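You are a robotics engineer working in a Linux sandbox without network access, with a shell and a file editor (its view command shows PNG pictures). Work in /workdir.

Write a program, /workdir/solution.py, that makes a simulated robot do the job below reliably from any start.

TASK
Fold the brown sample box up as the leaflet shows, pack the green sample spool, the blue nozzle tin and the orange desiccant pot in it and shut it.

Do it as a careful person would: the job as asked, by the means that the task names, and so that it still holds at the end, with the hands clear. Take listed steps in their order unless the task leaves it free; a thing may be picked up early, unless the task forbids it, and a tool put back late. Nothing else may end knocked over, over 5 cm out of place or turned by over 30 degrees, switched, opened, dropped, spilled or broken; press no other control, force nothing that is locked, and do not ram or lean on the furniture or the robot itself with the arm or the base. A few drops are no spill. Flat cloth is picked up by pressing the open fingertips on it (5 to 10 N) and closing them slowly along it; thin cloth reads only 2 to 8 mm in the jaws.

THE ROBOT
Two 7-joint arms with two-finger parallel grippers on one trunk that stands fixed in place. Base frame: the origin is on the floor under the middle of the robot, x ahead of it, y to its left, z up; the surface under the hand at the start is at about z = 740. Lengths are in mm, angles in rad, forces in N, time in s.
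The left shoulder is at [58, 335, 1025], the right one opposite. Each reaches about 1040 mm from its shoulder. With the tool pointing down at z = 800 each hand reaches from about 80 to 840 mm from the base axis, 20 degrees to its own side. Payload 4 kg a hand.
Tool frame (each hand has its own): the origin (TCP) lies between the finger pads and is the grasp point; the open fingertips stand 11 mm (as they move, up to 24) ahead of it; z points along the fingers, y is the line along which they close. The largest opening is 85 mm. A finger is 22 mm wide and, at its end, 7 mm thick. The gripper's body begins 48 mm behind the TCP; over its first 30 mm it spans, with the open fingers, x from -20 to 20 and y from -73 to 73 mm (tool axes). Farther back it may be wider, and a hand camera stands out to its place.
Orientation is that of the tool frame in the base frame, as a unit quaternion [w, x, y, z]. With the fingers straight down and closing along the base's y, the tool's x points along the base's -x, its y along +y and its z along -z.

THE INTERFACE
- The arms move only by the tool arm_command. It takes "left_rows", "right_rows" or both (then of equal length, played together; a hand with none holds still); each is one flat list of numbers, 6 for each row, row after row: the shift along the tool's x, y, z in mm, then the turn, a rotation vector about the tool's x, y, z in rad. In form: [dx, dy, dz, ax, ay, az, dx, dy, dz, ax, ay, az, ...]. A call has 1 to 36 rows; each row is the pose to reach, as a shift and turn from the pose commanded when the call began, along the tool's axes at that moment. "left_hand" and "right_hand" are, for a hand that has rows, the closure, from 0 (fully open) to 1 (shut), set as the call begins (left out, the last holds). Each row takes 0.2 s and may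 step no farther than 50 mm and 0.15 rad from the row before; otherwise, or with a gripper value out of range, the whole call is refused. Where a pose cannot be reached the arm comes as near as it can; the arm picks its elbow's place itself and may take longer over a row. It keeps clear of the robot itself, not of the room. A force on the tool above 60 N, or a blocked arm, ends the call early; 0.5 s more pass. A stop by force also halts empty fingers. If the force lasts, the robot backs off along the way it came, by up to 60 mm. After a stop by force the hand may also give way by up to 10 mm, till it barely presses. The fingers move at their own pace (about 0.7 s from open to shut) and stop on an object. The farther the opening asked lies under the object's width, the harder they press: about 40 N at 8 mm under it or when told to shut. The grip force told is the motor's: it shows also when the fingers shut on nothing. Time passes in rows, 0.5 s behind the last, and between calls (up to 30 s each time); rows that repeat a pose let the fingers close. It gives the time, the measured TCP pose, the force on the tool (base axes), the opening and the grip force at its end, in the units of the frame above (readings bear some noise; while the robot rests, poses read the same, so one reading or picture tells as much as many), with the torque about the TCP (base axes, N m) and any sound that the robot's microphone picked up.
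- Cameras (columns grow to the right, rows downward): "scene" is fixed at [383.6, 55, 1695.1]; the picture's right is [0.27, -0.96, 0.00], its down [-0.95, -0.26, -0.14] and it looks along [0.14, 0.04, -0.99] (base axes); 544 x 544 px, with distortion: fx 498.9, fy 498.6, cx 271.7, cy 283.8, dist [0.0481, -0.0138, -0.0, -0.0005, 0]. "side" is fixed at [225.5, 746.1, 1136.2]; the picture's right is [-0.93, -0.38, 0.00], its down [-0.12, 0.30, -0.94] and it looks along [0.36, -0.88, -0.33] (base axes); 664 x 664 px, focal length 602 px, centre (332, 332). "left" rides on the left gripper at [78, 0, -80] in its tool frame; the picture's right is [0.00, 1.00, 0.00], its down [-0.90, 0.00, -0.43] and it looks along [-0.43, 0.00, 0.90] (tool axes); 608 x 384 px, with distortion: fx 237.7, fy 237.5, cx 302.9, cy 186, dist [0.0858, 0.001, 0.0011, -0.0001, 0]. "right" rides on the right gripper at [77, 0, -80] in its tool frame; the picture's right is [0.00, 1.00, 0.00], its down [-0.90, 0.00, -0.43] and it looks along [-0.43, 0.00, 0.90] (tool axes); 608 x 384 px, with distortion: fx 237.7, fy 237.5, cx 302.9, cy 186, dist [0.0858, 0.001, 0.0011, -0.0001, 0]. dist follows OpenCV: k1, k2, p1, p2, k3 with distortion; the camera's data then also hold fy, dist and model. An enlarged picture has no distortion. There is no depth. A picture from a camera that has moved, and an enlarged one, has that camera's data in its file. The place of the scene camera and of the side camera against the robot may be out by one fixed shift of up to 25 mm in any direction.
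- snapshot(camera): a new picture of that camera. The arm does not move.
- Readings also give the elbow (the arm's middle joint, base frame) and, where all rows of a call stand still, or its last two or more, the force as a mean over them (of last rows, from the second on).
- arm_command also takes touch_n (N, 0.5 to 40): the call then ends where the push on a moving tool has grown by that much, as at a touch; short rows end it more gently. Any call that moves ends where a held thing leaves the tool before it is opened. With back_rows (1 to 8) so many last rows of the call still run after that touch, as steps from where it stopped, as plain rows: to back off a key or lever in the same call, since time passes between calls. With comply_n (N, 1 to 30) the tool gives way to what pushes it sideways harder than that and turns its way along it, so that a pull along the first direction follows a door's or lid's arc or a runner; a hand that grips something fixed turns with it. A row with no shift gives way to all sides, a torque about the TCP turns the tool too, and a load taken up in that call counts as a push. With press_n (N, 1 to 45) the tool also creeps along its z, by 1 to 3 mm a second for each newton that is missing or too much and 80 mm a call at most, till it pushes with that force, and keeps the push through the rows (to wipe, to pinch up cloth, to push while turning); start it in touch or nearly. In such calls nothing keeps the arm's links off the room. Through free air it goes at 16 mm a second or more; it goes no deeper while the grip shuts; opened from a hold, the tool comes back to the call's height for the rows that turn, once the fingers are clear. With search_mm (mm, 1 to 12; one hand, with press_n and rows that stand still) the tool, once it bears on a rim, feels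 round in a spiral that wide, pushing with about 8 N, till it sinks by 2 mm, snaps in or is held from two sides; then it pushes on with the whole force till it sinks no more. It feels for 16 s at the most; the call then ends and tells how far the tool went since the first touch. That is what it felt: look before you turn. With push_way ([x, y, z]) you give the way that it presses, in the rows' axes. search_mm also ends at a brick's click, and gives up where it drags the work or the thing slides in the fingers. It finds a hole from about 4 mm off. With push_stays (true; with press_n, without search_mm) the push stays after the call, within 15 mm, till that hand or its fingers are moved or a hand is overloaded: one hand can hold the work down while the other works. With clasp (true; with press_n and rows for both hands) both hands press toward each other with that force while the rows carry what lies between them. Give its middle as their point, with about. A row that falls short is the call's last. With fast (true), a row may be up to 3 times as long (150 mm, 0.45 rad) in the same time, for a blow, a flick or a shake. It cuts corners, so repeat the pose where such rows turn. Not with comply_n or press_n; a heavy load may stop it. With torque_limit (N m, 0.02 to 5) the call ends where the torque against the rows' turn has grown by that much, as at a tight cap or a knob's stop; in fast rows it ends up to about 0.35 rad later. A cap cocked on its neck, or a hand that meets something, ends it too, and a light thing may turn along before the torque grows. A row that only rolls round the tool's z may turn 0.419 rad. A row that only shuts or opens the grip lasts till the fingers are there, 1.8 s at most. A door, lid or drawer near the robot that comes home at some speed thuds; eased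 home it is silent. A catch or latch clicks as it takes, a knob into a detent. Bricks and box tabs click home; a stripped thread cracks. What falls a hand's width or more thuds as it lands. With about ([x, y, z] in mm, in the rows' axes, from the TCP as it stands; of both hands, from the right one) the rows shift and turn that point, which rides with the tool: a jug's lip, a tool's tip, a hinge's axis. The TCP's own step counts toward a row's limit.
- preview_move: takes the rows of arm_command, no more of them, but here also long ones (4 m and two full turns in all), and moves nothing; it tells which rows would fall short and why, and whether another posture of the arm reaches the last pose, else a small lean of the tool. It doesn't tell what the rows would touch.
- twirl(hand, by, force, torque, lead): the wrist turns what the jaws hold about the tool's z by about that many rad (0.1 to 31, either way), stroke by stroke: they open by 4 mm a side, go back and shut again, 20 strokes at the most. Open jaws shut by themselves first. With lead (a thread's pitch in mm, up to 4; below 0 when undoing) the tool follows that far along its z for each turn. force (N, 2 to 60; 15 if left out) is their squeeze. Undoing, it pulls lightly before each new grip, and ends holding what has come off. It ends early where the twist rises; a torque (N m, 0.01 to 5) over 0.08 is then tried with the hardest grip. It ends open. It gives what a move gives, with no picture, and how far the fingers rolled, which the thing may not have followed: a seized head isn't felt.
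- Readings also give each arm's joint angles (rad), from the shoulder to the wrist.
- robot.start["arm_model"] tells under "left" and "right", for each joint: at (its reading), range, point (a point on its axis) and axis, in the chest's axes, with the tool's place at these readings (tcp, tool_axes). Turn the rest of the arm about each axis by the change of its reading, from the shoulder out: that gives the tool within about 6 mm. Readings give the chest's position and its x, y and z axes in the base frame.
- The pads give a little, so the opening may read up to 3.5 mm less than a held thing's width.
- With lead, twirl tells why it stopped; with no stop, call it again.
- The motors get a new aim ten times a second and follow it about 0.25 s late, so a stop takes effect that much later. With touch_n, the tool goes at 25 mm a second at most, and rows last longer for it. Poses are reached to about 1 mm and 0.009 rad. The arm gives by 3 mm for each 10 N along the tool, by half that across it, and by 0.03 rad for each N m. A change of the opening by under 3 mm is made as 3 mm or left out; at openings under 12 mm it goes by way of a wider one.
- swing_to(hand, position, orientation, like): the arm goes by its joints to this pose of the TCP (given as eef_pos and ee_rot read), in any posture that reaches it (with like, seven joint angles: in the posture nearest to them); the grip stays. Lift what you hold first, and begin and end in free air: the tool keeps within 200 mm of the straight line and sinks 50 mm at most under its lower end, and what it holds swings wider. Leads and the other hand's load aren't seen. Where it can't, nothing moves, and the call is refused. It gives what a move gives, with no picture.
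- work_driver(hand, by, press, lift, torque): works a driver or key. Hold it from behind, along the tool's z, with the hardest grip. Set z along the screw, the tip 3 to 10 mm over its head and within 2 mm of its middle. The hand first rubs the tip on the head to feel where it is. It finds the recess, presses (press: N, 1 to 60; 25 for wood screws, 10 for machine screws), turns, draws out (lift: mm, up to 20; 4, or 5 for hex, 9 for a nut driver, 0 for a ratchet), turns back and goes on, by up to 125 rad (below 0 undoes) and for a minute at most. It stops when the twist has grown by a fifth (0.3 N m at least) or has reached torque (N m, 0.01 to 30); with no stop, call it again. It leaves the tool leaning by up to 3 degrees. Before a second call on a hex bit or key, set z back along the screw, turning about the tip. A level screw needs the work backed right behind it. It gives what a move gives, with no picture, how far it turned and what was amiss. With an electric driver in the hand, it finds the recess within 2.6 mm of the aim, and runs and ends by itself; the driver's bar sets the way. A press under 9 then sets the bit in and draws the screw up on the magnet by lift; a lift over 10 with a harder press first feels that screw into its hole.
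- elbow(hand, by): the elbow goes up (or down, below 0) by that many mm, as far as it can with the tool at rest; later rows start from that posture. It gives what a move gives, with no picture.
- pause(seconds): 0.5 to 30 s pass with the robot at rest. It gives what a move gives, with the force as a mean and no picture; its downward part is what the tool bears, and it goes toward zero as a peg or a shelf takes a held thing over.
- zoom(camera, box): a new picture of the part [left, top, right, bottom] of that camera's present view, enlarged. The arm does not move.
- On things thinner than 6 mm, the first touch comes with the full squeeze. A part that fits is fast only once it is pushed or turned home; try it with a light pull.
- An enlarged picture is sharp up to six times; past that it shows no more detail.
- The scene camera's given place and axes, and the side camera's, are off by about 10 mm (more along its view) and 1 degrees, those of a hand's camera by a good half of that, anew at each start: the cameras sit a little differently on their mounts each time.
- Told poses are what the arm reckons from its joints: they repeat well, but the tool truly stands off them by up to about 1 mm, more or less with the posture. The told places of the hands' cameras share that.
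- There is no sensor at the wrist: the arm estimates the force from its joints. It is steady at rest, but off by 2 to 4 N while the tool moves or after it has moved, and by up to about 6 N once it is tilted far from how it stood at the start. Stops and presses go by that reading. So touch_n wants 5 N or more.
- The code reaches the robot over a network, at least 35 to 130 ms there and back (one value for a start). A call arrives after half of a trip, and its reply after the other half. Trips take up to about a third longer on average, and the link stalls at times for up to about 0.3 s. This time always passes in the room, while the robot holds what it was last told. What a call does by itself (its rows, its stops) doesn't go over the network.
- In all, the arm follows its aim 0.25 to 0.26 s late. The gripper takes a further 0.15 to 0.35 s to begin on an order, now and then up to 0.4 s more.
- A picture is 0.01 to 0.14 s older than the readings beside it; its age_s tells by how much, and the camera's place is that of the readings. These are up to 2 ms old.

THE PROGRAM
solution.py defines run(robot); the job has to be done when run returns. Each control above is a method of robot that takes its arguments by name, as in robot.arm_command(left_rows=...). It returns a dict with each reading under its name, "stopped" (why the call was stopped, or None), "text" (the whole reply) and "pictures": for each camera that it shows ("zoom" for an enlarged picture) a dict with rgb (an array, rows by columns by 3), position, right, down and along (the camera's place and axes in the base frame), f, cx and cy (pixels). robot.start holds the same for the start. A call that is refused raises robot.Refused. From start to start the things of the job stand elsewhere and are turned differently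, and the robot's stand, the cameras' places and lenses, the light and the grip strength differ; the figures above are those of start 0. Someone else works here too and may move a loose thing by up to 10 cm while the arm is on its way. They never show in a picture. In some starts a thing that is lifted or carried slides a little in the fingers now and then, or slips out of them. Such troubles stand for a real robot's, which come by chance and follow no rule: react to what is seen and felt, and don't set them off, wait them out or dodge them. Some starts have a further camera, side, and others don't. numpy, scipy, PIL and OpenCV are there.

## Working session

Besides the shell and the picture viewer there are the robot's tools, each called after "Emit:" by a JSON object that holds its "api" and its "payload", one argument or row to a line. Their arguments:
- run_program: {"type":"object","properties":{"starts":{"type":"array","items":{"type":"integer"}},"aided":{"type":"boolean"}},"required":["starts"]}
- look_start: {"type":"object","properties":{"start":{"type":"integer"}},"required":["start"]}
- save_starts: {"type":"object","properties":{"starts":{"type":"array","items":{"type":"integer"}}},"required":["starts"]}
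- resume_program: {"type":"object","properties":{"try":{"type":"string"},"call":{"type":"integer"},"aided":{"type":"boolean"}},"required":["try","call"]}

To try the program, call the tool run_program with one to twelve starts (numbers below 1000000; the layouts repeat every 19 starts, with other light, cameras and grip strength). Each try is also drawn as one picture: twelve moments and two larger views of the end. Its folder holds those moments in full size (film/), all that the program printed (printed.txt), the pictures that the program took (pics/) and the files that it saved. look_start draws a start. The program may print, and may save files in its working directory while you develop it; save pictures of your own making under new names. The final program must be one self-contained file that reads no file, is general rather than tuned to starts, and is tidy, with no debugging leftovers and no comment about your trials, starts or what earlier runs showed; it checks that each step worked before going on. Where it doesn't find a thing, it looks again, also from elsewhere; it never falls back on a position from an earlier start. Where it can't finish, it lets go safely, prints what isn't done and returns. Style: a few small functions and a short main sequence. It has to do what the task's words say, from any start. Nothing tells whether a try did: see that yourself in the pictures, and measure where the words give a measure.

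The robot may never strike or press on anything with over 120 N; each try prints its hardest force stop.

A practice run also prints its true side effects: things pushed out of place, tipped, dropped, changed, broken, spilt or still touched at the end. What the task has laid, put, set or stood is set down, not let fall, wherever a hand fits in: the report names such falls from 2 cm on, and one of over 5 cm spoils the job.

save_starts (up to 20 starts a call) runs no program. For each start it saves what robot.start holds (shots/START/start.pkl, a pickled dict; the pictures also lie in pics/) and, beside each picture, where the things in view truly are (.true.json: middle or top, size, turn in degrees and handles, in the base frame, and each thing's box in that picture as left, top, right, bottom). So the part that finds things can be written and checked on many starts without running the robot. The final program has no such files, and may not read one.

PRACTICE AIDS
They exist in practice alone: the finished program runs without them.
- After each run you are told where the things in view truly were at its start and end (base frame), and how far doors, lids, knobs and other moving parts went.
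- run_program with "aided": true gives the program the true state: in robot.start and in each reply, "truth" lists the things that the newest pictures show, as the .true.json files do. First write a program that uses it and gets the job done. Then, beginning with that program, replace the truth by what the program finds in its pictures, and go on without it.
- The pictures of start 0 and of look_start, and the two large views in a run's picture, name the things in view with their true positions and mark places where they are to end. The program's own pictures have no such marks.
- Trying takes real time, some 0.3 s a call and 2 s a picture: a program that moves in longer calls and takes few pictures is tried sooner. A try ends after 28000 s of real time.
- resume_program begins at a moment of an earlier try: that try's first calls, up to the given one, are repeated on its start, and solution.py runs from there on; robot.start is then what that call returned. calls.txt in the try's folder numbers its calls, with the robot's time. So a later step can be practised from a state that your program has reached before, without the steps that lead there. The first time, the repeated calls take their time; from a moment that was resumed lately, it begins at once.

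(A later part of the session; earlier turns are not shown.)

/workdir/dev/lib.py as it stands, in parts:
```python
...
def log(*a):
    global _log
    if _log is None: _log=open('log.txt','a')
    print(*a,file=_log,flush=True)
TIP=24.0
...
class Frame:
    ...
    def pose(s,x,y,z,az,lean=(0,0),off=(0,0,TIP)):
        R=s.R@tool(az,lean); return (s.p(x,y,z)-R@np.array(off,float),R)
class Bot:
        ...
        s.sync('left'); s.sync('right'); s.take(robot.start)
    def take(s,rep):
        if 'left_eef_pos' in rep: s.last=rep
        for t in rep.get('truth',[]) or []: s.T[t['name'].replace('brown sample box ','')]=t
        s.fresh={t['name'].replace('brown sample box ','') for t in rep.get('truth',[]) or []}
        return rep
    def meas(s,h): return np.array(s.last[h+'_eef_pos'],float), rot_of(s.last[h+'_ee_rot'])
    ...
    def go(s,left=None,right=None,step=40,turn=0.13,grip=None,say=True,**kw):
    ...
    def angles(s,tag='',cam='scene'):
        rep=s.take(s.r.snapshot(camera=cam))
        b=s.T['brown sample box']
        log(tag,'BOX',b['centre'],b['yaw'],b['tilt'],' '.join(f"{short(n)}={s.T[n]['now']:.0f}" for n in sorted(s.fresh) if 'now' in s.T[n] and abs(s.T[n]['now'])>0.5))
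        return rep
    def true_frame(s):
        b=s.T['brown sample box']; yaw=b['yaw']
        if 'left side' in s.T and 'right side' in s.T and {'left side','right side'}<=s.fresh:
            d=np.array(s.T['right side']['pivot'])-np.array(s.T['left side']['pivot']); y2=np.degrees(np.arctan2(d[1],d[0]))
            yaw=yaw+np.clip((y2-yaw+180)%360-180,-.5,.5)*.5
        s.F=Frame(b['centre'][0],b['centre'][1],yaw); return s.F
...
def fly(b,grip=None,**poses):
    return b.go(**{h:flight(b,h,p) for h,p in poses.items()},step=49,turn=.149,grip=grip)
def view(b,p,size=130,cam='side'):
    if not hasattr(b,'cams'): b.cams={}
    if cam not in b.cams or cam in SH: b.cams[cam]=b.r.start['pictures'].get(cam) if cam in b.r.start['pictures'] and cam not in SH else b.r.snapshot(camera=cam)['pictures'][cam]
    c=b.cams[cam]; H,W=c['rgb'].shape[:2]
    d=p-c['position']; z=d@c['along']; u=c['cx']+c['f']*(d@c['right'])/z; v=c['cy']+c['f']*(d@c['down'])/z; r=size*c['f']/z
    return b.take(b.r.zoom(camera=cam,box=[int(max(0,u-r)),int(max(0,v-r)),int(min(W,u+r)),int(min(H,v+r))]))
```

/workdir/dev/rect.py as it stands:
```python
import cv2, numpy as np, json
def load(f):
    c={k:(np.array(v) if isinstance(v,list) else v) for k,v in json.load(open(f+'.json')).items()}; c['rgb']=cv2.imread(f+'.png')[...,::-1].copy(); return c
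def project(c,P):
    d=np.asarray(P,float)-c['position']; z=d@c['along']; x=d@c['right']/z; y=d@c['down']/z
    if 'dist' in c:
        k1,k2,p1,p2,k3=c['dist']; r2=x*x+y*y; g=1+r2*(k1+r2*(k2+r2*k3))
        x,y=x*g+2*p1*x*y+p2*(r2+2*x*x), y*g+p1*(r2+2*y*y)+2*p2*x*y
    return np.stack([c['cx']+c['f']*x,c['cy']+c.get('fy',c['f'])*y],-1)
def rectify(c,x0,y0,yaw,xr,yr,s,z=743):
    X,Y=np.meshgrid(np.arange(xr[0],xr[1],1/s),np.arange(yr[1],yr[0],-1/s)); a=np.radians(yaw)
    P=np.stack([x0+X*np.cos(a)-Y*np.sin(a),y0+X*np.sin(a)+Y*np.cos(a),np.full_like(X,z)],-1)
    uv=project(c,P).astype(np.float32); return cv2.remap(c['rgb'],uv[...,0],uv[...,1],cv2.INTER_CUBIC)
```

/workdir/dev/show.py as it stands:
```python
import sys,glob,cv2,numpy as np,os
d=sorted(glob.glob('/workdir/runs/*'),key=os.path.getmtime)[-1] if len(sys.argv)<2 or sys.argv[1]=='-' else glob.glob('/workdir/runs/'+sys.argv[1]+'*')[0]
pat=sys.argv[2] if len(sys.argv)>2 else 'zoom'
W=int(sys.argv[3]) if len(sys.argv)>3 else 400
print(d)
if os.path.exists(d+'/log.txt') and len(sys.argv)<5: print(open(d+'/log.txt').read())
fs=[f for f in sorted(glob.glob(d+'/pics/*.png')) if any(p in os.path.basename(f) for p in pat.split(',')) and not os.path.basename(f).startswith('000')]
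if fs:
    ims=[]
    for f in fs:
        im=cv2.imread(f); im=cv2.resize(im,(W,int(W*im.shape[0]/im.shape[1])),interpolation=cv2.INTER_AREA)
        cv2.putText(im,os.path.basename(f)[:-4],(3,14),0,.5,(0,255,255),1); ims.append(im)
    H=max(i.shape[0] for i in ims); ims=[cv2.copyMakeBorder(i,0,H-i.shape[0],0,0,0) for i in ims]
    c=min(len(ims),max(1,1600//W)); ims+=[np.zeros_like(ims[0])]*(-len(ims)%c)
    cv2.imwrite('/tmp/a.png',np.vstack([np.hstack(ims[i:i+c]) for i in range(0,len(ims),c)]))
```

View /tmp/rect.png

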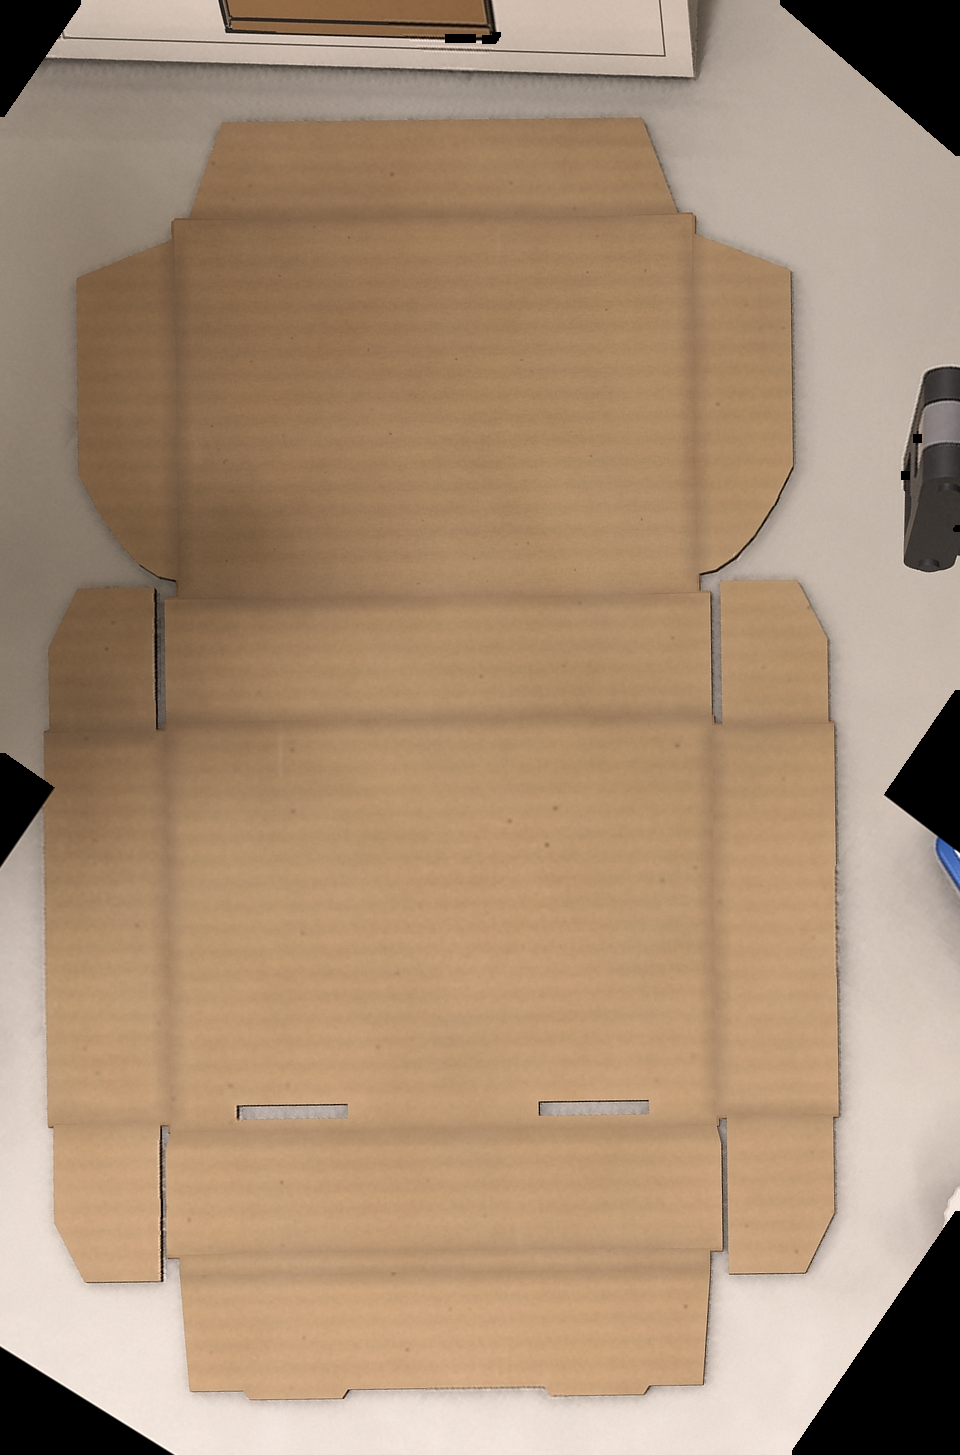

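```bash
cd /workdir
cat > dev/prim.py <<'E'
from lib import *
def sd(t): return np.sin(np.radians(t))
def cd(t): return np.cos(np.radians(t))
def refresh(b,tag=''):
    b.angles(tag); return b.true_frame()
def lift_clear(b,*hs,z=90):
    w={}
    for h in hs:
        P,R=b.cmd[h]; w[h]=[(P+[0,0,max(0,740+z+TIP-P[2])],R)]
    b.go(**w,say=False)
def place(b,**spots):
    F=b.F
    fly(b,**{h:F.pose(x,y,90,az) for h,(x,y,z,az) in spots.items()},grip={h:1 for h in spots})
    b.go(**{h:[F.pose(x,y,max(z,0)+12,az),F.pose(x,y,z,az)] for h,(x,y,z,az) in spots.items()},say=False)
class Hinge:
    def __init__(s,x,y,out,L): s.p=np.array([x,y],float); s.out=out; s.n=np.array([cd(out),sd(out)]); s.L=L
    def xy(s,u): return s.p+s.n*(u+11)
def fold(b,h,H,az,T,m=9,hold=6):
    F=b.F; L=H.L
    def at(u,z): return F.pose(*H.xy(u),z,az)
    def arc(t):
        if t<90: return at(L*cd(t)-2,max(0,L*sd(t)-m))
        return at((L-m)*cd(t+6)+1.5*sd(t),1.5+(L-m)*sd(t+6)-1.5*cd(t))
    b.go(**{h:[at(L-2,-1),at(L-8,-1),at(L-8,-1),at(L-8,4),at(L-8.5,8)]+[at(L-8.5,8)]*8}); b.angles('prime')
    b.go(**{h:[at(L+2,8),at(L+2,-1)]},say=False); b.angles('set')
    b.go(**{h:[at(L-7,-1),at(L-7,-1)]+[at((L-d)*cd(t),(L-d)*sd(t)-3) for t,d in ((10,7),(20,7),(30,6),(40,5),(50,4),(60,4))]}); b.angles('first')
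    b.go(**{h:[at(L*.8,L*.7),at(L+3,L*.4),at(L+3,3)]+[arc(t) for t in np.linspace(20,T,12)]}); b.angles('in')
    b.r.pause(seconds=hold)
    b.go(**{h:[arc(t) for t in np.linspace(T,60,5)]+[at(L,L-m),at(L,70)]},say=False); b.angles('out')
def ear(b,h,sx,sy,az,T=150,r=33,hold=6):
    F=b.F
    def at(t):
        d=np.array([-sx*sd(t),sy*cd(t)]); n=np.array([sx*cd(t),sy*sd(t)])
        p=np.array([sx*93,sy*65.7])+r*d+n*(1.5+11*abs(n[0])+12*abs(n[1]))
        return p
    p=at(0)+[sx*14,0]
    b.go(**{h:[F.pose(*p,70,az),F.pose(*p,7,az)]+[F.pose(*at(t),7,az) for t in np.linspace(0,T,12)]}); b.angles('in')
    b.r.pause(seconds=hold)
    b.go(**{h:[F.pose(*at(t),7,az) for t in np.linspace(T,75,5)]+[F.pose(*at(75),70,az)]},say=False); b.angles('out')
E
cat > solution.py <<'E'
import sys; sys.path.insert(0,'/workdir/dev')
from prim import *
def run(robot):
    b=Bot(robot); F=b.true_frame()
    place(b,left=(-148,0,-1,180),right=(70,0,-12,0))
    fold(b,'left',Hinge(-91.5,0,180,41.3),180,133)
    lift_clear(b,'left','right'); refresh(b)
    place(b,right=(148,0,-1,0),left=(-60,0,-12,180))
    fold(b,'right',Hinge(91.5,0,0,41.3),0,133)
    refresh(b)
    ear(b,'right',1,-1,0); ear(b,'right',1,1,0)
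    lift_clear(b,'left','right'); refresh(b)
    place(b,right=(60,0,-6,0),left=(-120,-100,70,180))
    ear(b,'left',-1,-1,180); ear(b,'left',-1,1,180)
    lift_clear(b,'left','right'); F=refresh(b)
    view(b,F.p(0,0,20),170)
E
```

```text
(no output)
```

Emit:
{"api": "run_program", "payload": {
  "starts": [10],
  "aided": true
}}

```text
start 10: the program ran to its end; ended at 112 s after 57 calls; force stops 0; side effects: none; picture: runs/012_start10/film.png
truly, at the start (base frame, mm): brown sample box middle [417.0, 4.0, 741.0], turned -88.0 degrees; green sample spool middle [490.0, 235.0, 752.0], turned 70.0 degrees; brown sample box inside top [419.0, 4.0, 743.0], turned -88.0 degrees; blue nozzle tin middle [339.0, -200.0, 750.0], turned 106.0 degrees; orange desiccant pot middle [449.0, -205.0, 754.0], turned -25.0 degrees; brown sample box left back ear middle [502.0, 119.0, 741.0], turned to 0.0 degrees (shut 90.0, open 0.0); brown sample box left lid wing middle [590.0, 112.0, 741.0], turned to 0.0 degrees (shut 90.0, open 0.0); brown sample box left side middle [413.0, 116.0, 741.0], turned to 0.0 degrees (shut 90.0, open 0.0); brown sample box right back ear middle [510.0, -105.0, 741.0], turned to 0.0 degrees (shut 90.0, open 0.0); brown sample box back wall middle [507.0, 7.0, 741.0], turned to -0.0 degrees (shut 90.0, open 0.0); brown sample box lid middle [591.0, 10.0, 741.0], turned to -0.0 degrees (shut 90.0, open 0.0); brown sample box right side middle [421.0, -108.0, 741.0], turned to 0.0 degrees (shut 90.0, open 0.0); brown sample box right lid wing middle [597.0, -92.0, 741.0], turned to 0.0 degrees (shut 90.0, open 0.0); brown sample box lid flap middle [671.0, 13.0, 741.0], turned to 0.0 degrees (shut 90.0, open 0.0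); brown sample box right front ear middle [329.0, -111.0, 741.0], turned to -0.0 degrees (shut 90.0, open 0.0); brown sample box left front ear middle [322.0, 113.0, 741.0], turned to -0.0 degrees (shut 90.0, open 0.0)
truly, at the end (base frame, mm): brown sample box middle [419.0, 4.0, 741.0], turned -88.0 degrees; green sample spool middle [490.0, 235.0, 752.0], turned 70.0 degrees; brown sample box inside top [421.0, 4.0, 743.0], turned -88.0 degrees; blue nozzle tin middle [339.0, -200.0, 750.0], turned 106.0 degrees; orange desiccant pot middle [449.0, -205.0, 754.0], turned -25.0 degrees; brown sample box left back ear middle [484.0, 80.0, 766.0], turned to 84.9 degrees (shut 90.0, open 0.0); brown sample box right side middle [422.0, -92.0, 762.0], turned to 77.4 degrees (shut 90.0, open 0.0); brown sample box right front ear middle [353.0, -69.0, 767.0], turned to 84.0 degrees (shut 90.0, open 0.0); brown sample box right back ear middle [489.0, -67.0, 766.0], turned to 84.9 degrees (shut 90.0, open 0.0); brown sample box back wall middle [509.0, 7.0, 742.0], turned to 0.1 degrees (shut 90.0, open 0.0); brown sample box left side middle [416.0, 100.0, 762.0], turned to 77.4 degrees (shut 90.0, open 0.0); brown sample box left lid wing middle [592.0, 113.0, 742.0], turned to 0.0 degrees (shut 90.0, open 0.0); brown sample box lid middle [593.0, 10.0, 742.0], turned to -0.1 degrees (shut 90.0, open 0.0); brown sample box front wall middle [329.0, 1.0, 742.0], turned to 0.1 degrees (shut 90.0, open 0.0); brown sample box wall top middle [306.0, 0.0, 742.0], turned to -0.0 degrees (shut 90.0, open 0.0); brown sample box left front ear middle [348.0, 73.0, 767.0], turned to 84.1 degrees (shut 90.0, open 0.0)
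truly, parts that move: brown sample box left back ear turns from 90 (shut) to 0 (open) degrees: 0 at the start, -1.2 to 145 on the way, 84.9 at the end; brown sample box left lid wing turns from 90 (shut) to 0 (open) degrees: 0 at the start, 0 to 0 on the way, 0 at the end; brown sample box left side turns from 90 (shut) to 0 (open) degrees: 0 at the start, 0 to 134.8 on the way, 77.4 at the end; brown sample box right back ear turns from 90 (shut) to 0 (open) degrees: 0 at the start, -1.5 to 144.6 on the way, 84.9 at the end; brown sample box back wall turns from 90 (shut) to 0 (open) degrees: -0 at the start, -0 to 0.2 on the way, 0.1 at the end; brown sample box lid turns from 90 (shut) to 0 (open) degrees: -0 at the start, -0.2 to -0 on the way, -0.1 at the end; brown sample box right side turns from 90 (shut) to 0 (open) degrees: 0 at the start, 0 to 135 on the way, 77.4 at the end; brown sample box right lid wing turns from 90 (shut) to 0 (open) degrees: 0 at the start, 0 to 0 on the way, 0 at the end
```

```bash
cd /workdir; python3 dev/show.py - zoom 660; tail -2 $(ls -d runs/* | tail -1)/calls.txt
```

```text
/workdir/runs/012_start10
  t8 l tip [-147.7    0.4   89.9] err [ 0.3  0.3 -0.1] F [0.2 1.1 1.8] w 0.0
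  t8 r tip [70.5  0.5 89.5] err [ 0.5  0.5 -0.5] F [-1.2  0.3  0.7] w 0.0
  t12 l tip [-142.9   -0.8    6. ] err [-7.2 -0.8 -2. ] F [-10.6   1.9  -0.4] w 0.0
prime BOX [417.0, 4.0, 741.0] -88.0 0 LS=8
set BOX [417.0, 4.0, 741.0] -88.0 0 
  t16 l tip [-128.8    0.2   31.9] err [-7.3  0.2  2.6] F [-12.6   0.3  10.4] w 0.0
first BOX [417.0, 4.0, 741.0] -88.0 0 LS=51
  t20 l tip [-81.6  -0.4  24.7] err [-2.2 -0.4  1. ] F [-4.3 -0.3  2. ] w 0.0
in BOX [417.0, 4.0, 741.0] -88.0 0 LS=134
out BOX [417.0, 4.0, 741.0] -88.0 0 LBE=-1 LFE=-1 LS=79
 BOX [417.0, 4.0, 742.0] -88.0 0 LBE=-1 LFE=-1 LS=79
  t32 l tip [-59.4  -0.2  89.4] err [ 0.7 -0.2 -0.6] F [-0.3  0.4  1.4] w 0.0
  t32 r tip [148.2  -0.5  90.1] err [ 0.3 -0.5  0.1] F [ 0.3 -0.8  1.8] w 0.0
  t37 r tip [142.7  -0.2   5.9] err [ 7.1 -0.2 -2.1] F [ 9.9  0.4 -1.3] w 0.0
prime BOX [417.0, 4.0, 741.0] -88.0 0 LBE=-1 LFE=-1 LS=79 RS=8
set BOX [417.0, 4.0, 741.0] -88.0 0 LBE=-1 LFE=-1 LS=79
  t40 r tip [129.2  -0.2  31.8] err [ 7.7 -0.2  2.5] F [12.4 -2.9  8.9] w 0.0
first BOX [417.0, 4.0, 741.0] -88.0 0 LBE=-1 LFE=-1 LS=79 RS=50
  t44 r tip [80.9 -0.3 24.9] err [ 1.6 -0.3  1.2] F [4.6 0.2 5. ] w 0.0
in BOX [418.0, 4.0, 741.0] -88.0 0 LBE=-1 LFE=-1 LS=79 RS=134
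out BOX [418.0, 4.0, 741.0] -88.0 0 LBE=-1 LFE=-1 LS=79 RBE=-1 RFE=-1 RS=79
 BOX [418.0, 4.0, 741.0] -88.0 0 LBE=-1 LFE=-1 LS=79 RBE=-1 RFE=-1 RS=79
  t57 r tip [ 61.9 -46.2   7. ] err [ 0.1 -0.6  0. ] F [-0.9  0.3  0.4] w 0.0
in BOX [418.0, 4.0, 741.0] -88.0 0 LBE=-1 LFE=-1 LS=79 RBE=-1 RFE=145 RS=79
out BOX [419.0, 4.0, 741.0] -88.0 0 LBE=-1 LFE=-1 LS=79 RBE=-1 RFE=84 RS=78
  t71 r tip [61.6 46.3  6.5] err [-0.2  0.6 -0.5] F [-0.9  1.1  2.2] w 0.0
in BOX [419.0, 4.0, 741.0] -88.0 0 LBE=-1 LFE=-1 LS=79 RBE=145 RFE=84 RS=79
out BOX [419.0, 4.0, 741.0] -88.0 0 LBE=-1 LFE=-1 LS=79 RBE=85 RFE=84 RS=77
 BOX [419.0, 4.0, 741.0] -88.0 0 LBE=-1 LFE=-1 LS=79 RBE=85 RFE=84 RS=77
  t83 l tip [-119.7 -100.3   90.2] err [ 0.2 -0.4  0.2] F [-0.6  1.   1.2] w 0.0
  t83 r tip [60.   0.6 89.7] err [-0.   0.6 -0.3] F [-0.3  0.6  1.2] w 0.0
  t88 l tip [-61.  -45.6   7.4] err [ 0.8 -0.   0.4] F [1.5 0.8 0.7] w 0.0
in BOX [419.0, 4.0, 741.0] -88.0 0 LBE=-1 LFE=144 LS=79 RBE=85 RFE=84 RS=77
out BOX [419.0, 4.0, 741.0] -88.0 0 LBE=-1 LFE=84 LS=78 RBE=85 RFE=84 RS=77
  t101 l tip [-61.8  45.4   7.1] err [-0.  -0.3  0.1] F [ 1.4 -0.7 -0.5] w 0.0
in BOX [419.0, 4.0, 741.0] -88.0 0 LBE=145 LFE=84 LS=78 RBE=85 RFE=84 RS=77
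out BOX [419.0, 4.0, 741.0] -88.0 0 LBE=85 LFE=84 LS=77 RBE=85 RFE=84 RS=77
 BOX [419.0, 4.0, 741.0] -88.0 0 LBE=85 LFE=84 LS=77 RBE=85 RFE=84 RS=77

56 112.2 s snapshot
57 112.3 s zoom
```

View /tmp/a.png

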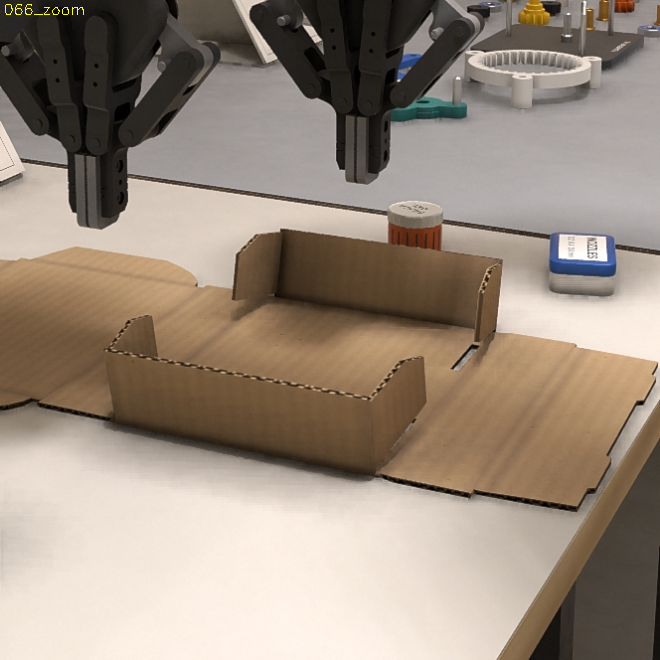

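```bash
cd /workdir; cat >> dev/prim.py <<'E'
def ext(w):
    a0=np.radians(-5.9); return TIP-57*(np.cos(a0)-np.cos(np.arcsin(np.sin(a0)+w/114)))
def closure(w): return 1-w/85.
E
cat > solution.py <<'E'
import sys; sys.path.insert(0,'/workdir/dev')
from prim import *
def run(robot):
    b=Bot.resume(robot); F=refresh(b)
    h='left'; az=180; X=-25; W=38
    def at(u,z,w=W): # u,z of the inner finger's pad-face tip edge
        return F.pose(X,-69-u-w/2,z,az,off=(0,0,ext(w)))
    fly(b,left=at(86+7+5,90),right=F.pose(62,40,90,0),grip={'left':closure(W),'right':1})
    b.go(left=[at(98,10),at(98,-1)],right=[F.pose(62,40,10,0),F.pose(62,40,-12,0)])
    L=86
    b.go(left=[at(7+L-7,-1)]*2+[at(7+(L-d)*cd(t),(L-d)*sd(t)-2) for t,d in ((4,7),(8,7),(14,6),(20,6),(30,5),(40,4),(50,3),(60,3))]); b.angles('first')
    view(b,F.p(0,-70,40),120)
    b.go(left=[at(7+L*cd(t)+4,L*sd(t)-3) for t in (50,40,30)]+[at(L+15,30),at(L+15,10)]); b.angles('out')
    b.go(left=[at(12+L*cd(t)-2,L*sd(t)-15) for t in np.linspace(20,90,8)]); b.angles('up')
    view(b,F.p(0,-70,40),120)
    def circ(t,r=30): return -3-r*sd(t)+1.5*cd(t), 44+r*cd(t)+1.5*sd(t)
    b.go(left=[at(circ(t)[0]+k,circ(t)[1]-j) for t,k,j in ((15,12,5),(30,10,4),(45,7,2),(60,6,1),(75,4,0),(90,0,0))]); b.angles('over')
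    view(b,F.p(0,-70,40),120)
    for t in (105,120,135,150,165):
        u,z=circ(t); w=1.5-u
        b.go(left=[at(u,z,w)]*3,grip={'left':closure(w)}); b.angles(f'roll {t}')
        if t in (120,150): view(b,F.p(0,-70,40),120)
    b.go(left=[at(-8.5,14,10)]*5,grip={'left':1}); b.angles('pinch')
    view(b,F.p(0,-70,40),120)
    b.go(left=[at(-8.5,14,10)]*4,grip={'left':closure(30)}); b.angles('open')
    lift_clear(b,'left','right'); refresh(b)
    view(b,F.p(0,-30,40),130); view(b,F.p(0,-30,40),130,'scene')
E
python3 - <<'E'
s=open('/workdir/dev/lib.py').read()
s=s.replace("    def take(s,rep):","    @classmethod\n    def resume(c,robot):\n        robot.start=dict(robot.pause(seconds=0.5)); return c(robot)\n    def take(s,rep):")
open('/workdir/dev/lib.py','w').write(s)
E
```

```text
(no output)
```

Emit:
{"api": "resume_program", "payload": {
  "try": "012_start10",
  "call": 57,
  "aided": true
}}

```text
start 10: the program ran to its end; ended at 139 s after 38 calls; force stops 0; side effects: none; picture: runs/013_start10/film.png
truly, at the start (base frame, mm): brown sample box middle [417.0, 4.0, 741.0], turned -88.0 degrees; green sample spool middle [490.0, 235.0, 752.0], turned 70.0 degrees; brown sample box inside top [419.0, 4.0, 743.0], turned -88.0 degrees; blue nozzle tin middle [339.0, -200.0, 750.0], turned 106.0 degrees; orange desiccant pot middle [449.0, -205.0, 754.0], turned -25.0 degrees; brown sample box left back ear middle [502.0, 119.0, 741.0], turned to 0.0 degrees (shut 90.0, open 0.0); brown sample box left lid wing middle [590.0, 112.0, 741.0], turned to 0.0 degrees (shut 90.0, open 0.0); brown sample box left side middle [413.0, 116.0, 741.0], turned to 0.0 degrees (shut 90.0, open 0.0); brown sample box right back ear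 middle [510.0, -105.0, 741.0], turned to 0.0 degrees (shut 90.0, open 0.0); brown sample box back wall middle [507.0, 7.0, 741.0], turned to -0.0 degrees (shut 90.0, open 0.0); brown sample box lid middle [591.0, 10.0, 741.0], turned to -0.0 degrees (shut 90.0, open 0.0); brown sample box right side middle [421.0, -108.0, 741.0], turned to 0.0 degrees (shut 90.0, open 0.0); brown sample box right lid wing middle [597.0, -92.0, 741.0], turned to 0.0 degrees (shut 90.0, open 0.0); brown sample box lid flap middle [671.0, 13.0, 741.0], turned to 0.0 degrees (shut 90.0, open 0.0); brown sample box right front ear middle [329.0, -111.0, 741.0], turned to -0.0 degrees (shut 90.0, open 0.0); brown sample box left front ear middle [322.0, 113.0, 741.0], turned to -0.0 degrees (shut 90.0, open 0.0)
truly, at the end (base frame, mm): brown sample box middle [421.0, 6.0, 741.0], turned -88.0 degrees; green sample spool middle [490.0, 235.0, 752.0], turned 70.0 degrees; brown sample box inside top [423.0, 6.0, 743.0], turned -88.0 degrees; blue nozzle tin middle [339.0, -200.0, 750.0], turned 106.0 degrees; orange desiccant pot middle [449.0, -205.0, 754.0], turned -25.0 degrees; brown sample box right back ear middle [491.0, -65.0, 766.0], turned to 84.9 degrees (shut 90.0, open 0.0); brown sample box left front ear middle [350.0, 74.0, 767.0], turned to 84.1 degrees (shut 90.0, open 0.0); brown sample box right side middle [424.0, -90.0, 762.0], turned to 77.4 degrees (shut 90.0, open 0.0); brown sample box front wall middle [331.0, 3.0, 742.0], turned to 0.0 degrees (shut 90.0, open 0.0); brown sample box wall top middle [307.0, 2.0, 742.0], turned to -0.1 degrees (shut 90.0, open 0.0); brown sample box right front ear middle [355.0, -68.0, 767.0], turned to 84.0 degrees (shut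 90.0, open 0.0); brown sample box inner wall middle [284.0, 1.0, 742.0], turned to -0.0 degrees (shut 90.0, open 0.0); brown sample box left side middle [418.0, 102.0, 762.0], turned to 77.4 degrees (shut 90.0, open 0.0); brown sample box back wall middle [511.0, 8.0, 742.0], turned to 0.1 degrees (shut 90.0, open 0.0); brown sample box left back ear middle [486.0, 81.0, 766.0], turned to 84.9 degrees (shut 90.0, open 0.0); brown sample box right lid wing middle [601.0, -91.0, 742.0], turned to 0.0 degrees (shut 90.0, open 0.0)
truly, parts that move: brown sample box left back ear turns from 90 (shut) to 0 (open) degrees: 0 at the start, -1.2 to 145 on the way, 84.9 at the end; brown sample box left lid wing turns from 90 (shut) to 0 (open) degrees: 0 at the start, 0 to 0 on the way, 0 at the end; brown sample box left side turns from 90 (shut) to 0 (open) degrees: 0 at the start, 0 to 134.8 on the way, 77.4 at the end; brown sample box right back ear turns from 90 (shut) to 0 (open) degrees: 0 at the start, -1.5 to 144.6 on the way, 84.9 at the end; brown sample box back wall turns from 90 (shut) to 0 (open) degrees: -0 at the start, -0 to 0.3 on the way, 0.1 at the end; brown sample box lid turns from 90 (shut) to 0 (open) degrees: -0 at the start, -0.2 to -0 on the way, -0.2 at the end; brown sample box right side turns from 90 (shut) to 0 (open) degrees: 0 at the start, 0 to 135 on the way, 77.4 at the end; brown sample box right lid wing turns from 90 (shut) to 0 (open) degrees: 0 at the start, 0 to 0 on the way, 0 at the end
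```

```bash
cd /workdir; python3 dev/show.py - zoom 400; tail -2 $(ls -d runs/* | tail -1)/calls.txt
```

```text
/workdir/runs/013_start10
 BOX [419.0, 4.0, 741.0] -88.0 0 LBE=85 LFE=84 LS=77 RBE=85 RFE=84 RS=77
  t116 l tip [ -24.1 -185.9   89.7] err [0.9 0.1 0.9] F [-0.5  1.5  1.8] w 38.1
  t116 r tip [62.2 39.  89.5] err [ 0.2 -1.1 -0.5] F [-0.6  1.   0.5] w 0.0
  t117 l tip [ -24.6 -186.1   -1.3] err [ 0.4 -0.1  0.9] F [-0.2 -0.4  2.2] w 38.1
  t117 r tip [61.3 39.9  2.2] err [-0.6 -0.3 14.2] F [ 3.7 -6.3 33.3] w 0.0
  t120 l tip [ -24.2 -136.1   70.3] err [0.8 0.4 1.7] F [0.4 0.4 1.4] w 38.1
first BOX [421.0, 6.0, 741.0] -88.0 0 LBE=85 LFE=84 RBE=85 RFE=84 RS=77
  t122 l tip [ -24.1 -189.3   10.2] err [ 0.9 -0.2  1.4] F [-0.2  0.9  0.3] w 38.1
out BOX [421.0, 6.0, 741.0] -88.0 0 LBE=85 LFE=84 RBE=85 RFE=84 RS=77
  t124 l tip [-24.3 -98.1  71.5] err [ 0.7 -0.   1.7] F [1.6 0.9 0.8] w 38.1
up BOX [421.0, 6.0, 741.0] -88.0 0 LBE=85 LFE=84 LS=77 RBE=85 RFE=84 RS=77
  t126 l tip [-25.2 -55.7  45.1] err [-0.2 -0.7  0.8] F [0.4 0.6 1.9] w 38.1
over BOX [421.0, 6.0, 741.0] -88.0 0 LBE=85 LFE=84 LS=77 RBE=85 RFE=84 RS=77
  t128 l tip [-24.9 -53.8  38. ] err [ 0.1 -0.2  1.1] F [-0.7  2.   1.1] w 34.0
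roll 105 BOX [421.0, 6.0, 741.0] -88.0 0 LBE=85 LFE=84 LS=77 RBE=85 RFE=84 RS=77
  t129 l tip [-25.1 -55.2  30.9] err [-0.2 -0.3  1.1] F [0.3 0.1 0.6] w 30.9
roll 120 BOX [421.0, 6.0, 741.0] -88.0 0 LBE=85 LFE=84 LS=77 RBE=85 RFE=84 RS=77
  t130 l tip [-24.7 -57.5  24. ] err [ 0.2 -0.4  0.3] F [0.6 0.5 2.1] w 26.9
roll 135 BOX [421.0, 6.0, 741.0] -88.0 0 LBE=85 LFE=84 LS=77 RBE=85 RFE=84 RS=77
  t132 l tip [-24.4 -60.2  20.6] err [ 0.5 -0.1  1.7] F [0.5 0.3 1.4] w 20.7
roll 150 BOX [421.0, 6.0, 741.0] -88.0 0 LBE=85 LFE=84 LS=77 RBE=85 RFE=84 RS=77
  t133 l tip [-24.7 -63.6  17. ] err [0.2 0.  1.3] F [ 1.2  0.9 -0.1] w 13.9
roll 165 BOX [421.0, 6.0, 741.0] -88.0 0 LBE=85 LFE=84 LS=77 RBE=85 RFE=84 RS=77
  t135 l tip [-25.2 -65.3  15. ] err [-0.2  0.2  0.7] F [0.3 0.6 0.7] w 0.0
pinch BOX [421.0, 6.0, 741.0] -88.0 0 LBE=85 LFE=84 LS=77 RBE=85 RFE=84 RS=77
  t137 l tip [-24.1 -65.4  15.5] err [0.9 0.1 1.2] F [0.  1.3 0.2] w 29.9
open BOX [421.0, 6.0, 741.0] -88.0 0 LBE=85 LFE=84 LS=77 RBE=85 RFE=84 RS=77
 BOX [421.0, 6.0, 741.0] -88.0 0 LBE=85 LFE=84 LS=77 RBE=85 RFE=84 RS=77

94 139.1 s snapshot
95 139.3 s zoom
```

View /tmp/a.png

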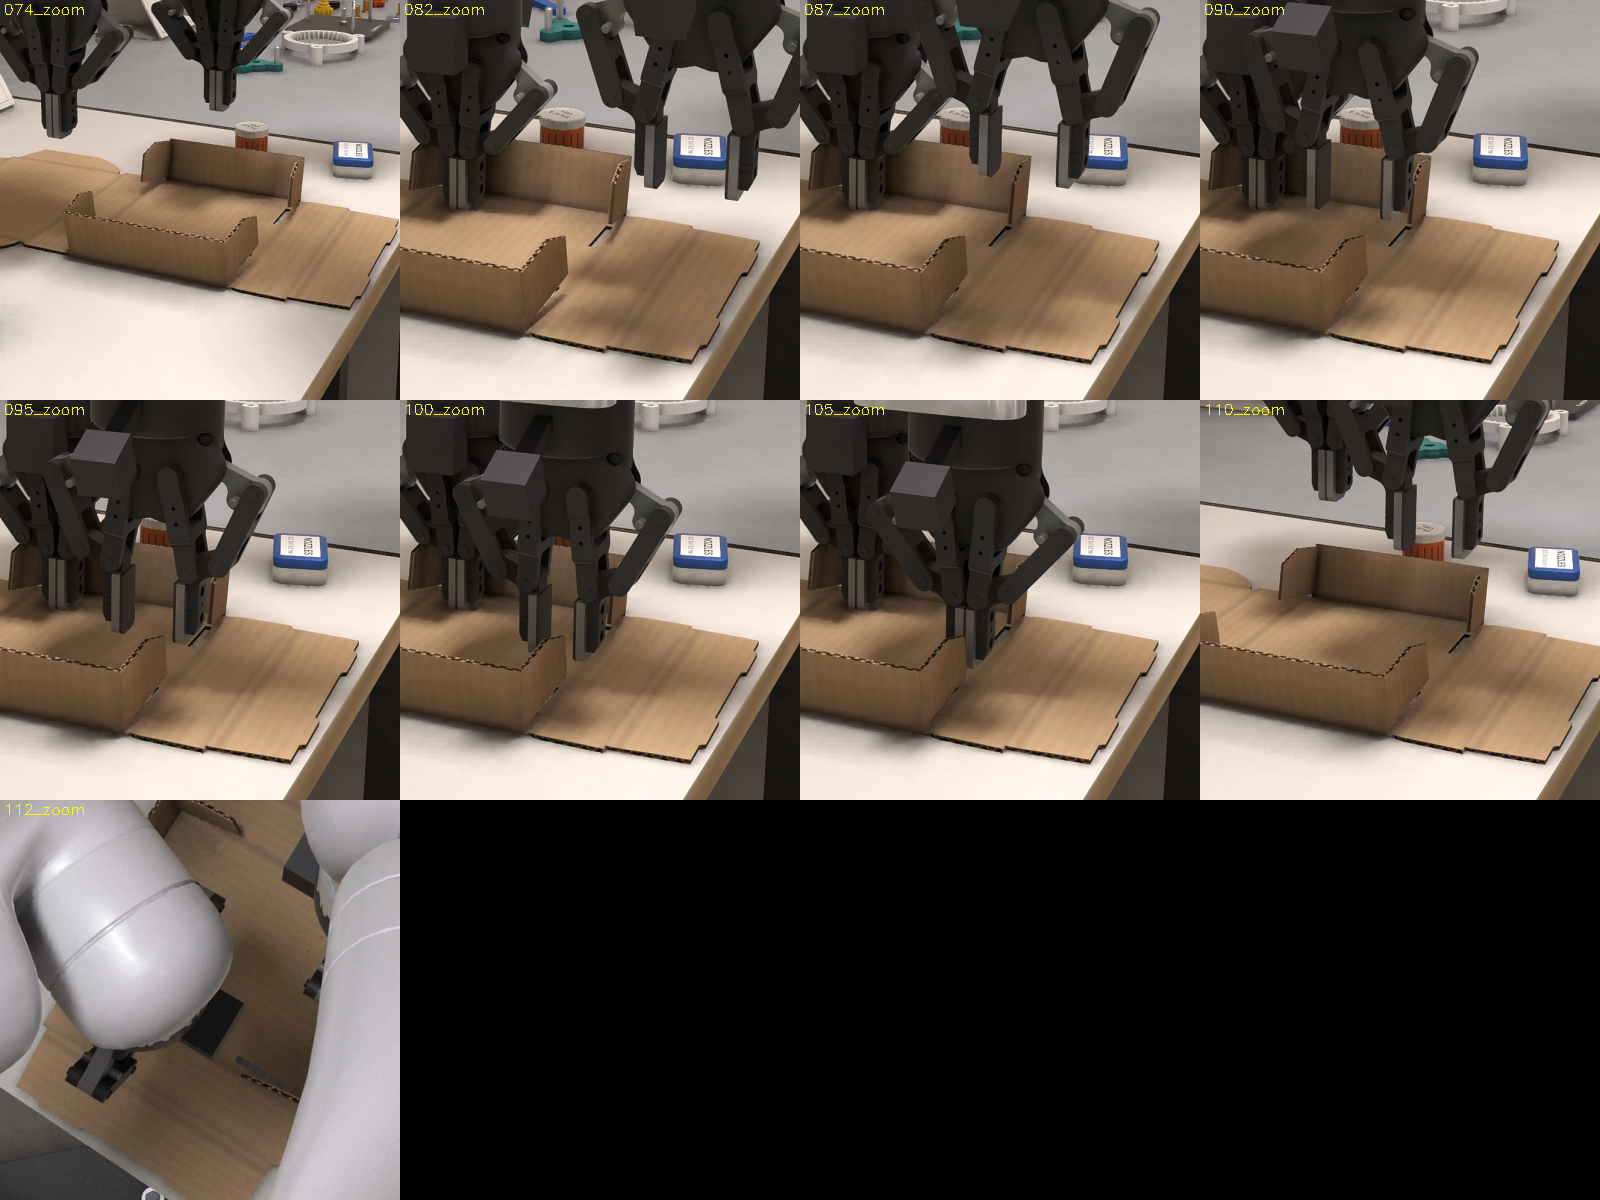

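```bash
cd /workdir; cat > solution.py <<'E'
import sys; sys.path.insert(0,'/workdir/dev')
from prim import *
def run(robot):
    b=Bot.resume(robot); F=refresh(b)
    h='left'; az=180; X=-25; W=38
    def at(u,z,w=W): # u,z of the inner finger's pad-face tip edge
        return F.pose(X,-69-u-w/2,z,az,off=(0,0,ext(w)))
    fly(b,left=F.pose(-170,100,60,180),right=F.pose(62,40,90,0))
    for w in (0,20,38,55,70,85):
        b.go(left=[F.pose(-170,100,10,180)]*4,grip={'left':closure(w)},say=False)
        b.go(left=[F.pose(-170,100,-3,180,off=(0,0,ext(w)))],step=5); log('w',w,'ext',b.meas('left')[0][2]-740,ext(w))
        b.go(left=[F.pose(-170,100,10,180)],say=False)
    lift_clear(b,'left')
    fly(b,left=at(86+7+5,90),grip={'left':closure(W)})
    b.go(left=[at(98,10),at(98,-1)],right=[F.pose(62,40,10,0),F.pose(62,40,-12,0)])
    L=86; b.angles()
    for u in (93,90,87,84): b.go(left=[at(u,-1)])
    view(b,F.p(-25,-155,10),50)
    for t,d in ((2,9),(4,9),(8,9),(14,8),(20,7)):
        b.go(left=[at(7+(L-d)*cd(t),(L-d)*sd(t)-2)]); b.angles()
    view(b,F.p(0,-70,40),120)
E
```

```text
(no output)
```

Emit:
{"api": "resume_program", "payload": {
  "try": "012_start10",
  "call": 57,
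  "aided": true
}}

```text
start 10: the program ran to its end; ended at 152 s after 42 calls; force stops 0; side effects: kit box is still touched; picture: runs/014_start10/film.png
truly, at the start (base frame, mm): brown sample box middle [417.0, 4.0, 741.0], turned -88.0 degrees; green sample spool middle [490.0, 235.0, 752.0], turned 70.0 degrees; brown sample box inside top [419.0, 4.0, 743.0], turned -88.0 degrees; blue nozzle tin middle [339.0, -200.0, 750.0], turned 106.0 degrees; orange desiccant pot middle [449.0, -205.0, 754.0], turned -25.0 degrees; brown sample box left back ear middle [502.0, 119.0, 741.0], turned to 0.0 degrees (shut 90.0, open 0.0); brown sample box left lid wing middle [590.0, 112.0, 741.0], turned to 0.0 degrees (shut 90.0, open 0.0); brown sample box left side middle [413.0, 116.0, 741.0], turned to 0.0 degrees (shut 90.0, open 0.0); brown sample box right back ear middle [510.0, -105.0, 741.0], turned to 0.0 degrees (shut 90.0, open 0.0); brown sample box back wall middle [507.0, 7.0, 741.0], turned to -0.0 degrees (shut 90.0, open 0.0); brown sample box lid middle [591.0, 10.0, 741.0], turned to -0.0 degrees (shut 90.0, open 0.0); brown sample box right side middle [421.0, -108.0, 741.0], turned to 0.0 degrees (shut 90.0, open 0.0); brown sample box right lid wing middle [597.0, -92.0, 741.0], turned to 0.0 degrees (shut 90.0, open 0.0); brown sample box lid flap middle [671.0, 13.0, 741.0], turned to 0.0 degrees (shut 90.0, open 0.0); brown sample box right front ear middle [329.0, -111.0, 741.0], turned to -0.0 degrees (shut 90.0, open 0.0); brown sample box left front ear middle [322.0, 113.0, 741.0], turned to -0.0 degrees (shut 90.0, open 0.0)
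truly, at the end (base frame, mm): brown sample box middle [421.0, 6.0, 741.0], turned -88.0 degrees; green sample spool middle [490.0, 235.0, 752.0], turned 70.0 degrees; brown sample box inside top [422.0, 6.0, 743.0], turned -88.0 degrees; blue nozzle tin middle [339.0, -200.0, 750.0], turned 106.0 degrees; orange desiccant pot middle [449.0, -205.0, 754.0], turned -25.0 degrees; brown sample box right back ear middle [491.0, -65.0, 766.0], turned to 84.9 degrees (shut 90.0, open 0.0); brown sample box right side middle [424.0, -90.0, 762.0], turned to 77.4 degrees (shut 90.0, open 0.0); brown sample box inner wall middle [284.0, 1.0, 742.0], turned to -0.0 degrees (shut 90.0, open 0.0); brown sample box wall top middle [307.0, 2.0, 742.0], turned to -0.0 degrees (shut 90.0, open 0.0); brown sample box back wall middle [510.0, 9.0, 741.0], turned to 0.3 degrees (shut 90.0, open 0.0); brown sample box front wall middle [331.0, 3.0, 742.0], turned to -0.0 degrees (shut 90.0, open 0.0); brown sample box right front ear middle [355.0, -68.0, 767.0], turned to 84.0 degrees (shut 90.0, open 0.0); brown sample box left front ear middle [350.0, 75.0, 767.0], turned to 84.1 degrees (shut 90.0, open 0.0); brown sample box left back ear middle [486.0, 81.0, 766.0], turned to 84.9 degrees (shut 90.0, open 0.0); brown sample box right lid wing middle [601.0, -91.0, 742.0], turned to 0.0 degrees (shut 90.0, open 0.0); brown sample box lid middle [595.0, 11.0, 742.0], turned to -0.2 degrees (shut 90.0, open 0.0)
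truly, parts that move: brown sample box left back ear turns from 90 (shut) to 0 (open) degrees: 0 at the start, 0 to 84.9 on the way, 84.9 at the end; brown sample box left lid wing turns from 90 (shut) to 0 (open) degrees: 0 at the start, 0 to 0 on the way, 0 at the end; brown sample box left side turns from 90 (shut) to 0 (open) degrees: 0 at the start, 0 to 77.4 on the way, 77.4 at the end; brown sample box right back ear turns from 90 (shut) to 0 (open) degrees: 0 at the start, 0 to 84.9 on the way, 84.9 at the end; brown sample box back wall turns from 90 (shut) to 0 (open) degrees: -0 at the start, -0 to 0.3 on the way, 0.3 at the end; brown sample box lid turns from 90 (shut) to 0 (open) degrees: -0 at the start, -0.2 to -0 on the way, -0.2 at the end; brown sample box right side turns from 90 (shut) to 0 (open) degrees: 0 at the start, 0 to 77.4 on the way, 77.4 at the end; brown sample box right lid wing turns from 90 (shut) to 0 (open) degrees: 0 at the start, 0 to 0 on the way, 0 at the end
```

```bash
cd /workdir; python3 dev/show.py - zoom 400 | sed 's/LBE.*RS=77//'
```

```text
/workdir/runs/014_start10
 BOX [419.0, 4.0, 741.0] -88.0 0 
  t115 l tip [-169.6   98.7   60.1] err [ 0.3 -1.3  0.1] F [ 0.2 -0.8  0.8] w 0.0
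  t115 r tip [62.6 39.7 90.3] err [ 0.6 -0.3  0.3] F [-0.8  1.   1.5] w 0.0
  t118 l tip [-170.6   99.3   -0.1] err [-0.6 -0.8  2.9] F [-1.   0.4  6.8] w 0.0
w 0 ext 23.899999999999977 24.0
  t122 l tip [-170.6  100.     0. ] err [-0.7  0.1  2.8] F [-1.4  0.2  5.7] w 19.7
w 20 ext 24.0 24.15133313244094
  t126 l tip [-170.5  100.    -1.5] err [-0.6  0.   2.7] F [ 1.  -0.6  5.4] w 38.1
w 38 ext 22.5 22.76651106897126
  t130 l tip [-170.4   99.6   -4.2] err [-0.3 -0.3  2.8] F [-0.8  0.5  5.8] w 55.1
w 55 ext 19.799999999999955 20.03404232067232
  t134 l tip [-170.    99.7   -8. ] err [-0.  -0.2  2.7] F [-0.9 -0.4  5.7] w 70.7
w 70 ext 16.0 16.289818484599557
  t138 l tip [-170.8  100.   -13.4] err [-0.8  0.   2.6] F [-0.9  0.4  5.8] w 85.7
w 85 ext 10.600000000000023 10.964851761653398
  t142 l tip [ -23.9 -185.9   90.3] err [1.1 0.1 1.5] F [0.  0.7 0.9] w 38.4
  t144 l tip [ -24.6 -186.3   -1.2] err [ 0.5 -0.3  1. ] F [-0.3  0.6  1.6] w 38.4
  t144 r tip [62.7 39.4  2.3] err [ 0.8 -0.7 14.3] F [ 5.3 -6.6 30.2] w 0.0
 BOX [420.0, 5.0, 741.0] -88.0 0 
  t145 l tip [ -23.5 -181.1   -0.1] err [ 1.5 -0.   2.1] F [ 0.9 -0.4  3.3] w 38.4
  t146 l tip [ -23.9 -178.3    0. ] err [ 1.1 -0.3  2.2] F [0.8 0.4 2.7] w 38.8
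  t146 l tip [ -24.1 -175.3   -0.1] err [ 0.9 -0.3  2.1] F [1.5 0.5 4. ] w 39.1
  t147 l tip [ -24.5 -172.    -0.2] err [0.6 0.  2. ] F [ 0.4 -0.6  3.1] w 39.4
  t148 l tip [ -24.7 -172.7    1.3] err [ 0.3 -0.7  1.8] F [ 0.7 -0.6  1.9] w 38.8
 BOX [421.0, 5.0, 741.0] -88.0 0 
  t149 l tip [ -24.2 -172.5    4.1] err [ 0.9 -0.7  2. ] F [0.4 0.5 0.1] w 38.4
 BOX [421.0, 6.0, 741.0] -88.0 0 
  t150 l tip [ -24.1 -171.2    9.1] err [0.9 0.2 1.6] F [1.  1.8 1.5] w 38.4
 BOX [421.0, 6.0, 741.0] -88.0 0 
  t151 l tip [ -24.  -170.6   17.3] err [1.  0.2 1.7] F [0.4 0.2 1.9] w 38.4
 BOX [421.0, 6.0, 741.0] -88.0 0 
  t152 l tip [ -24.7 -169.6   25.3] err [ 0.3 -0.3  1.5] F [0.1 1.2 0.2] w 38.4
 BOX [421.0, 6.0, 741.0] -88.0 0 
```

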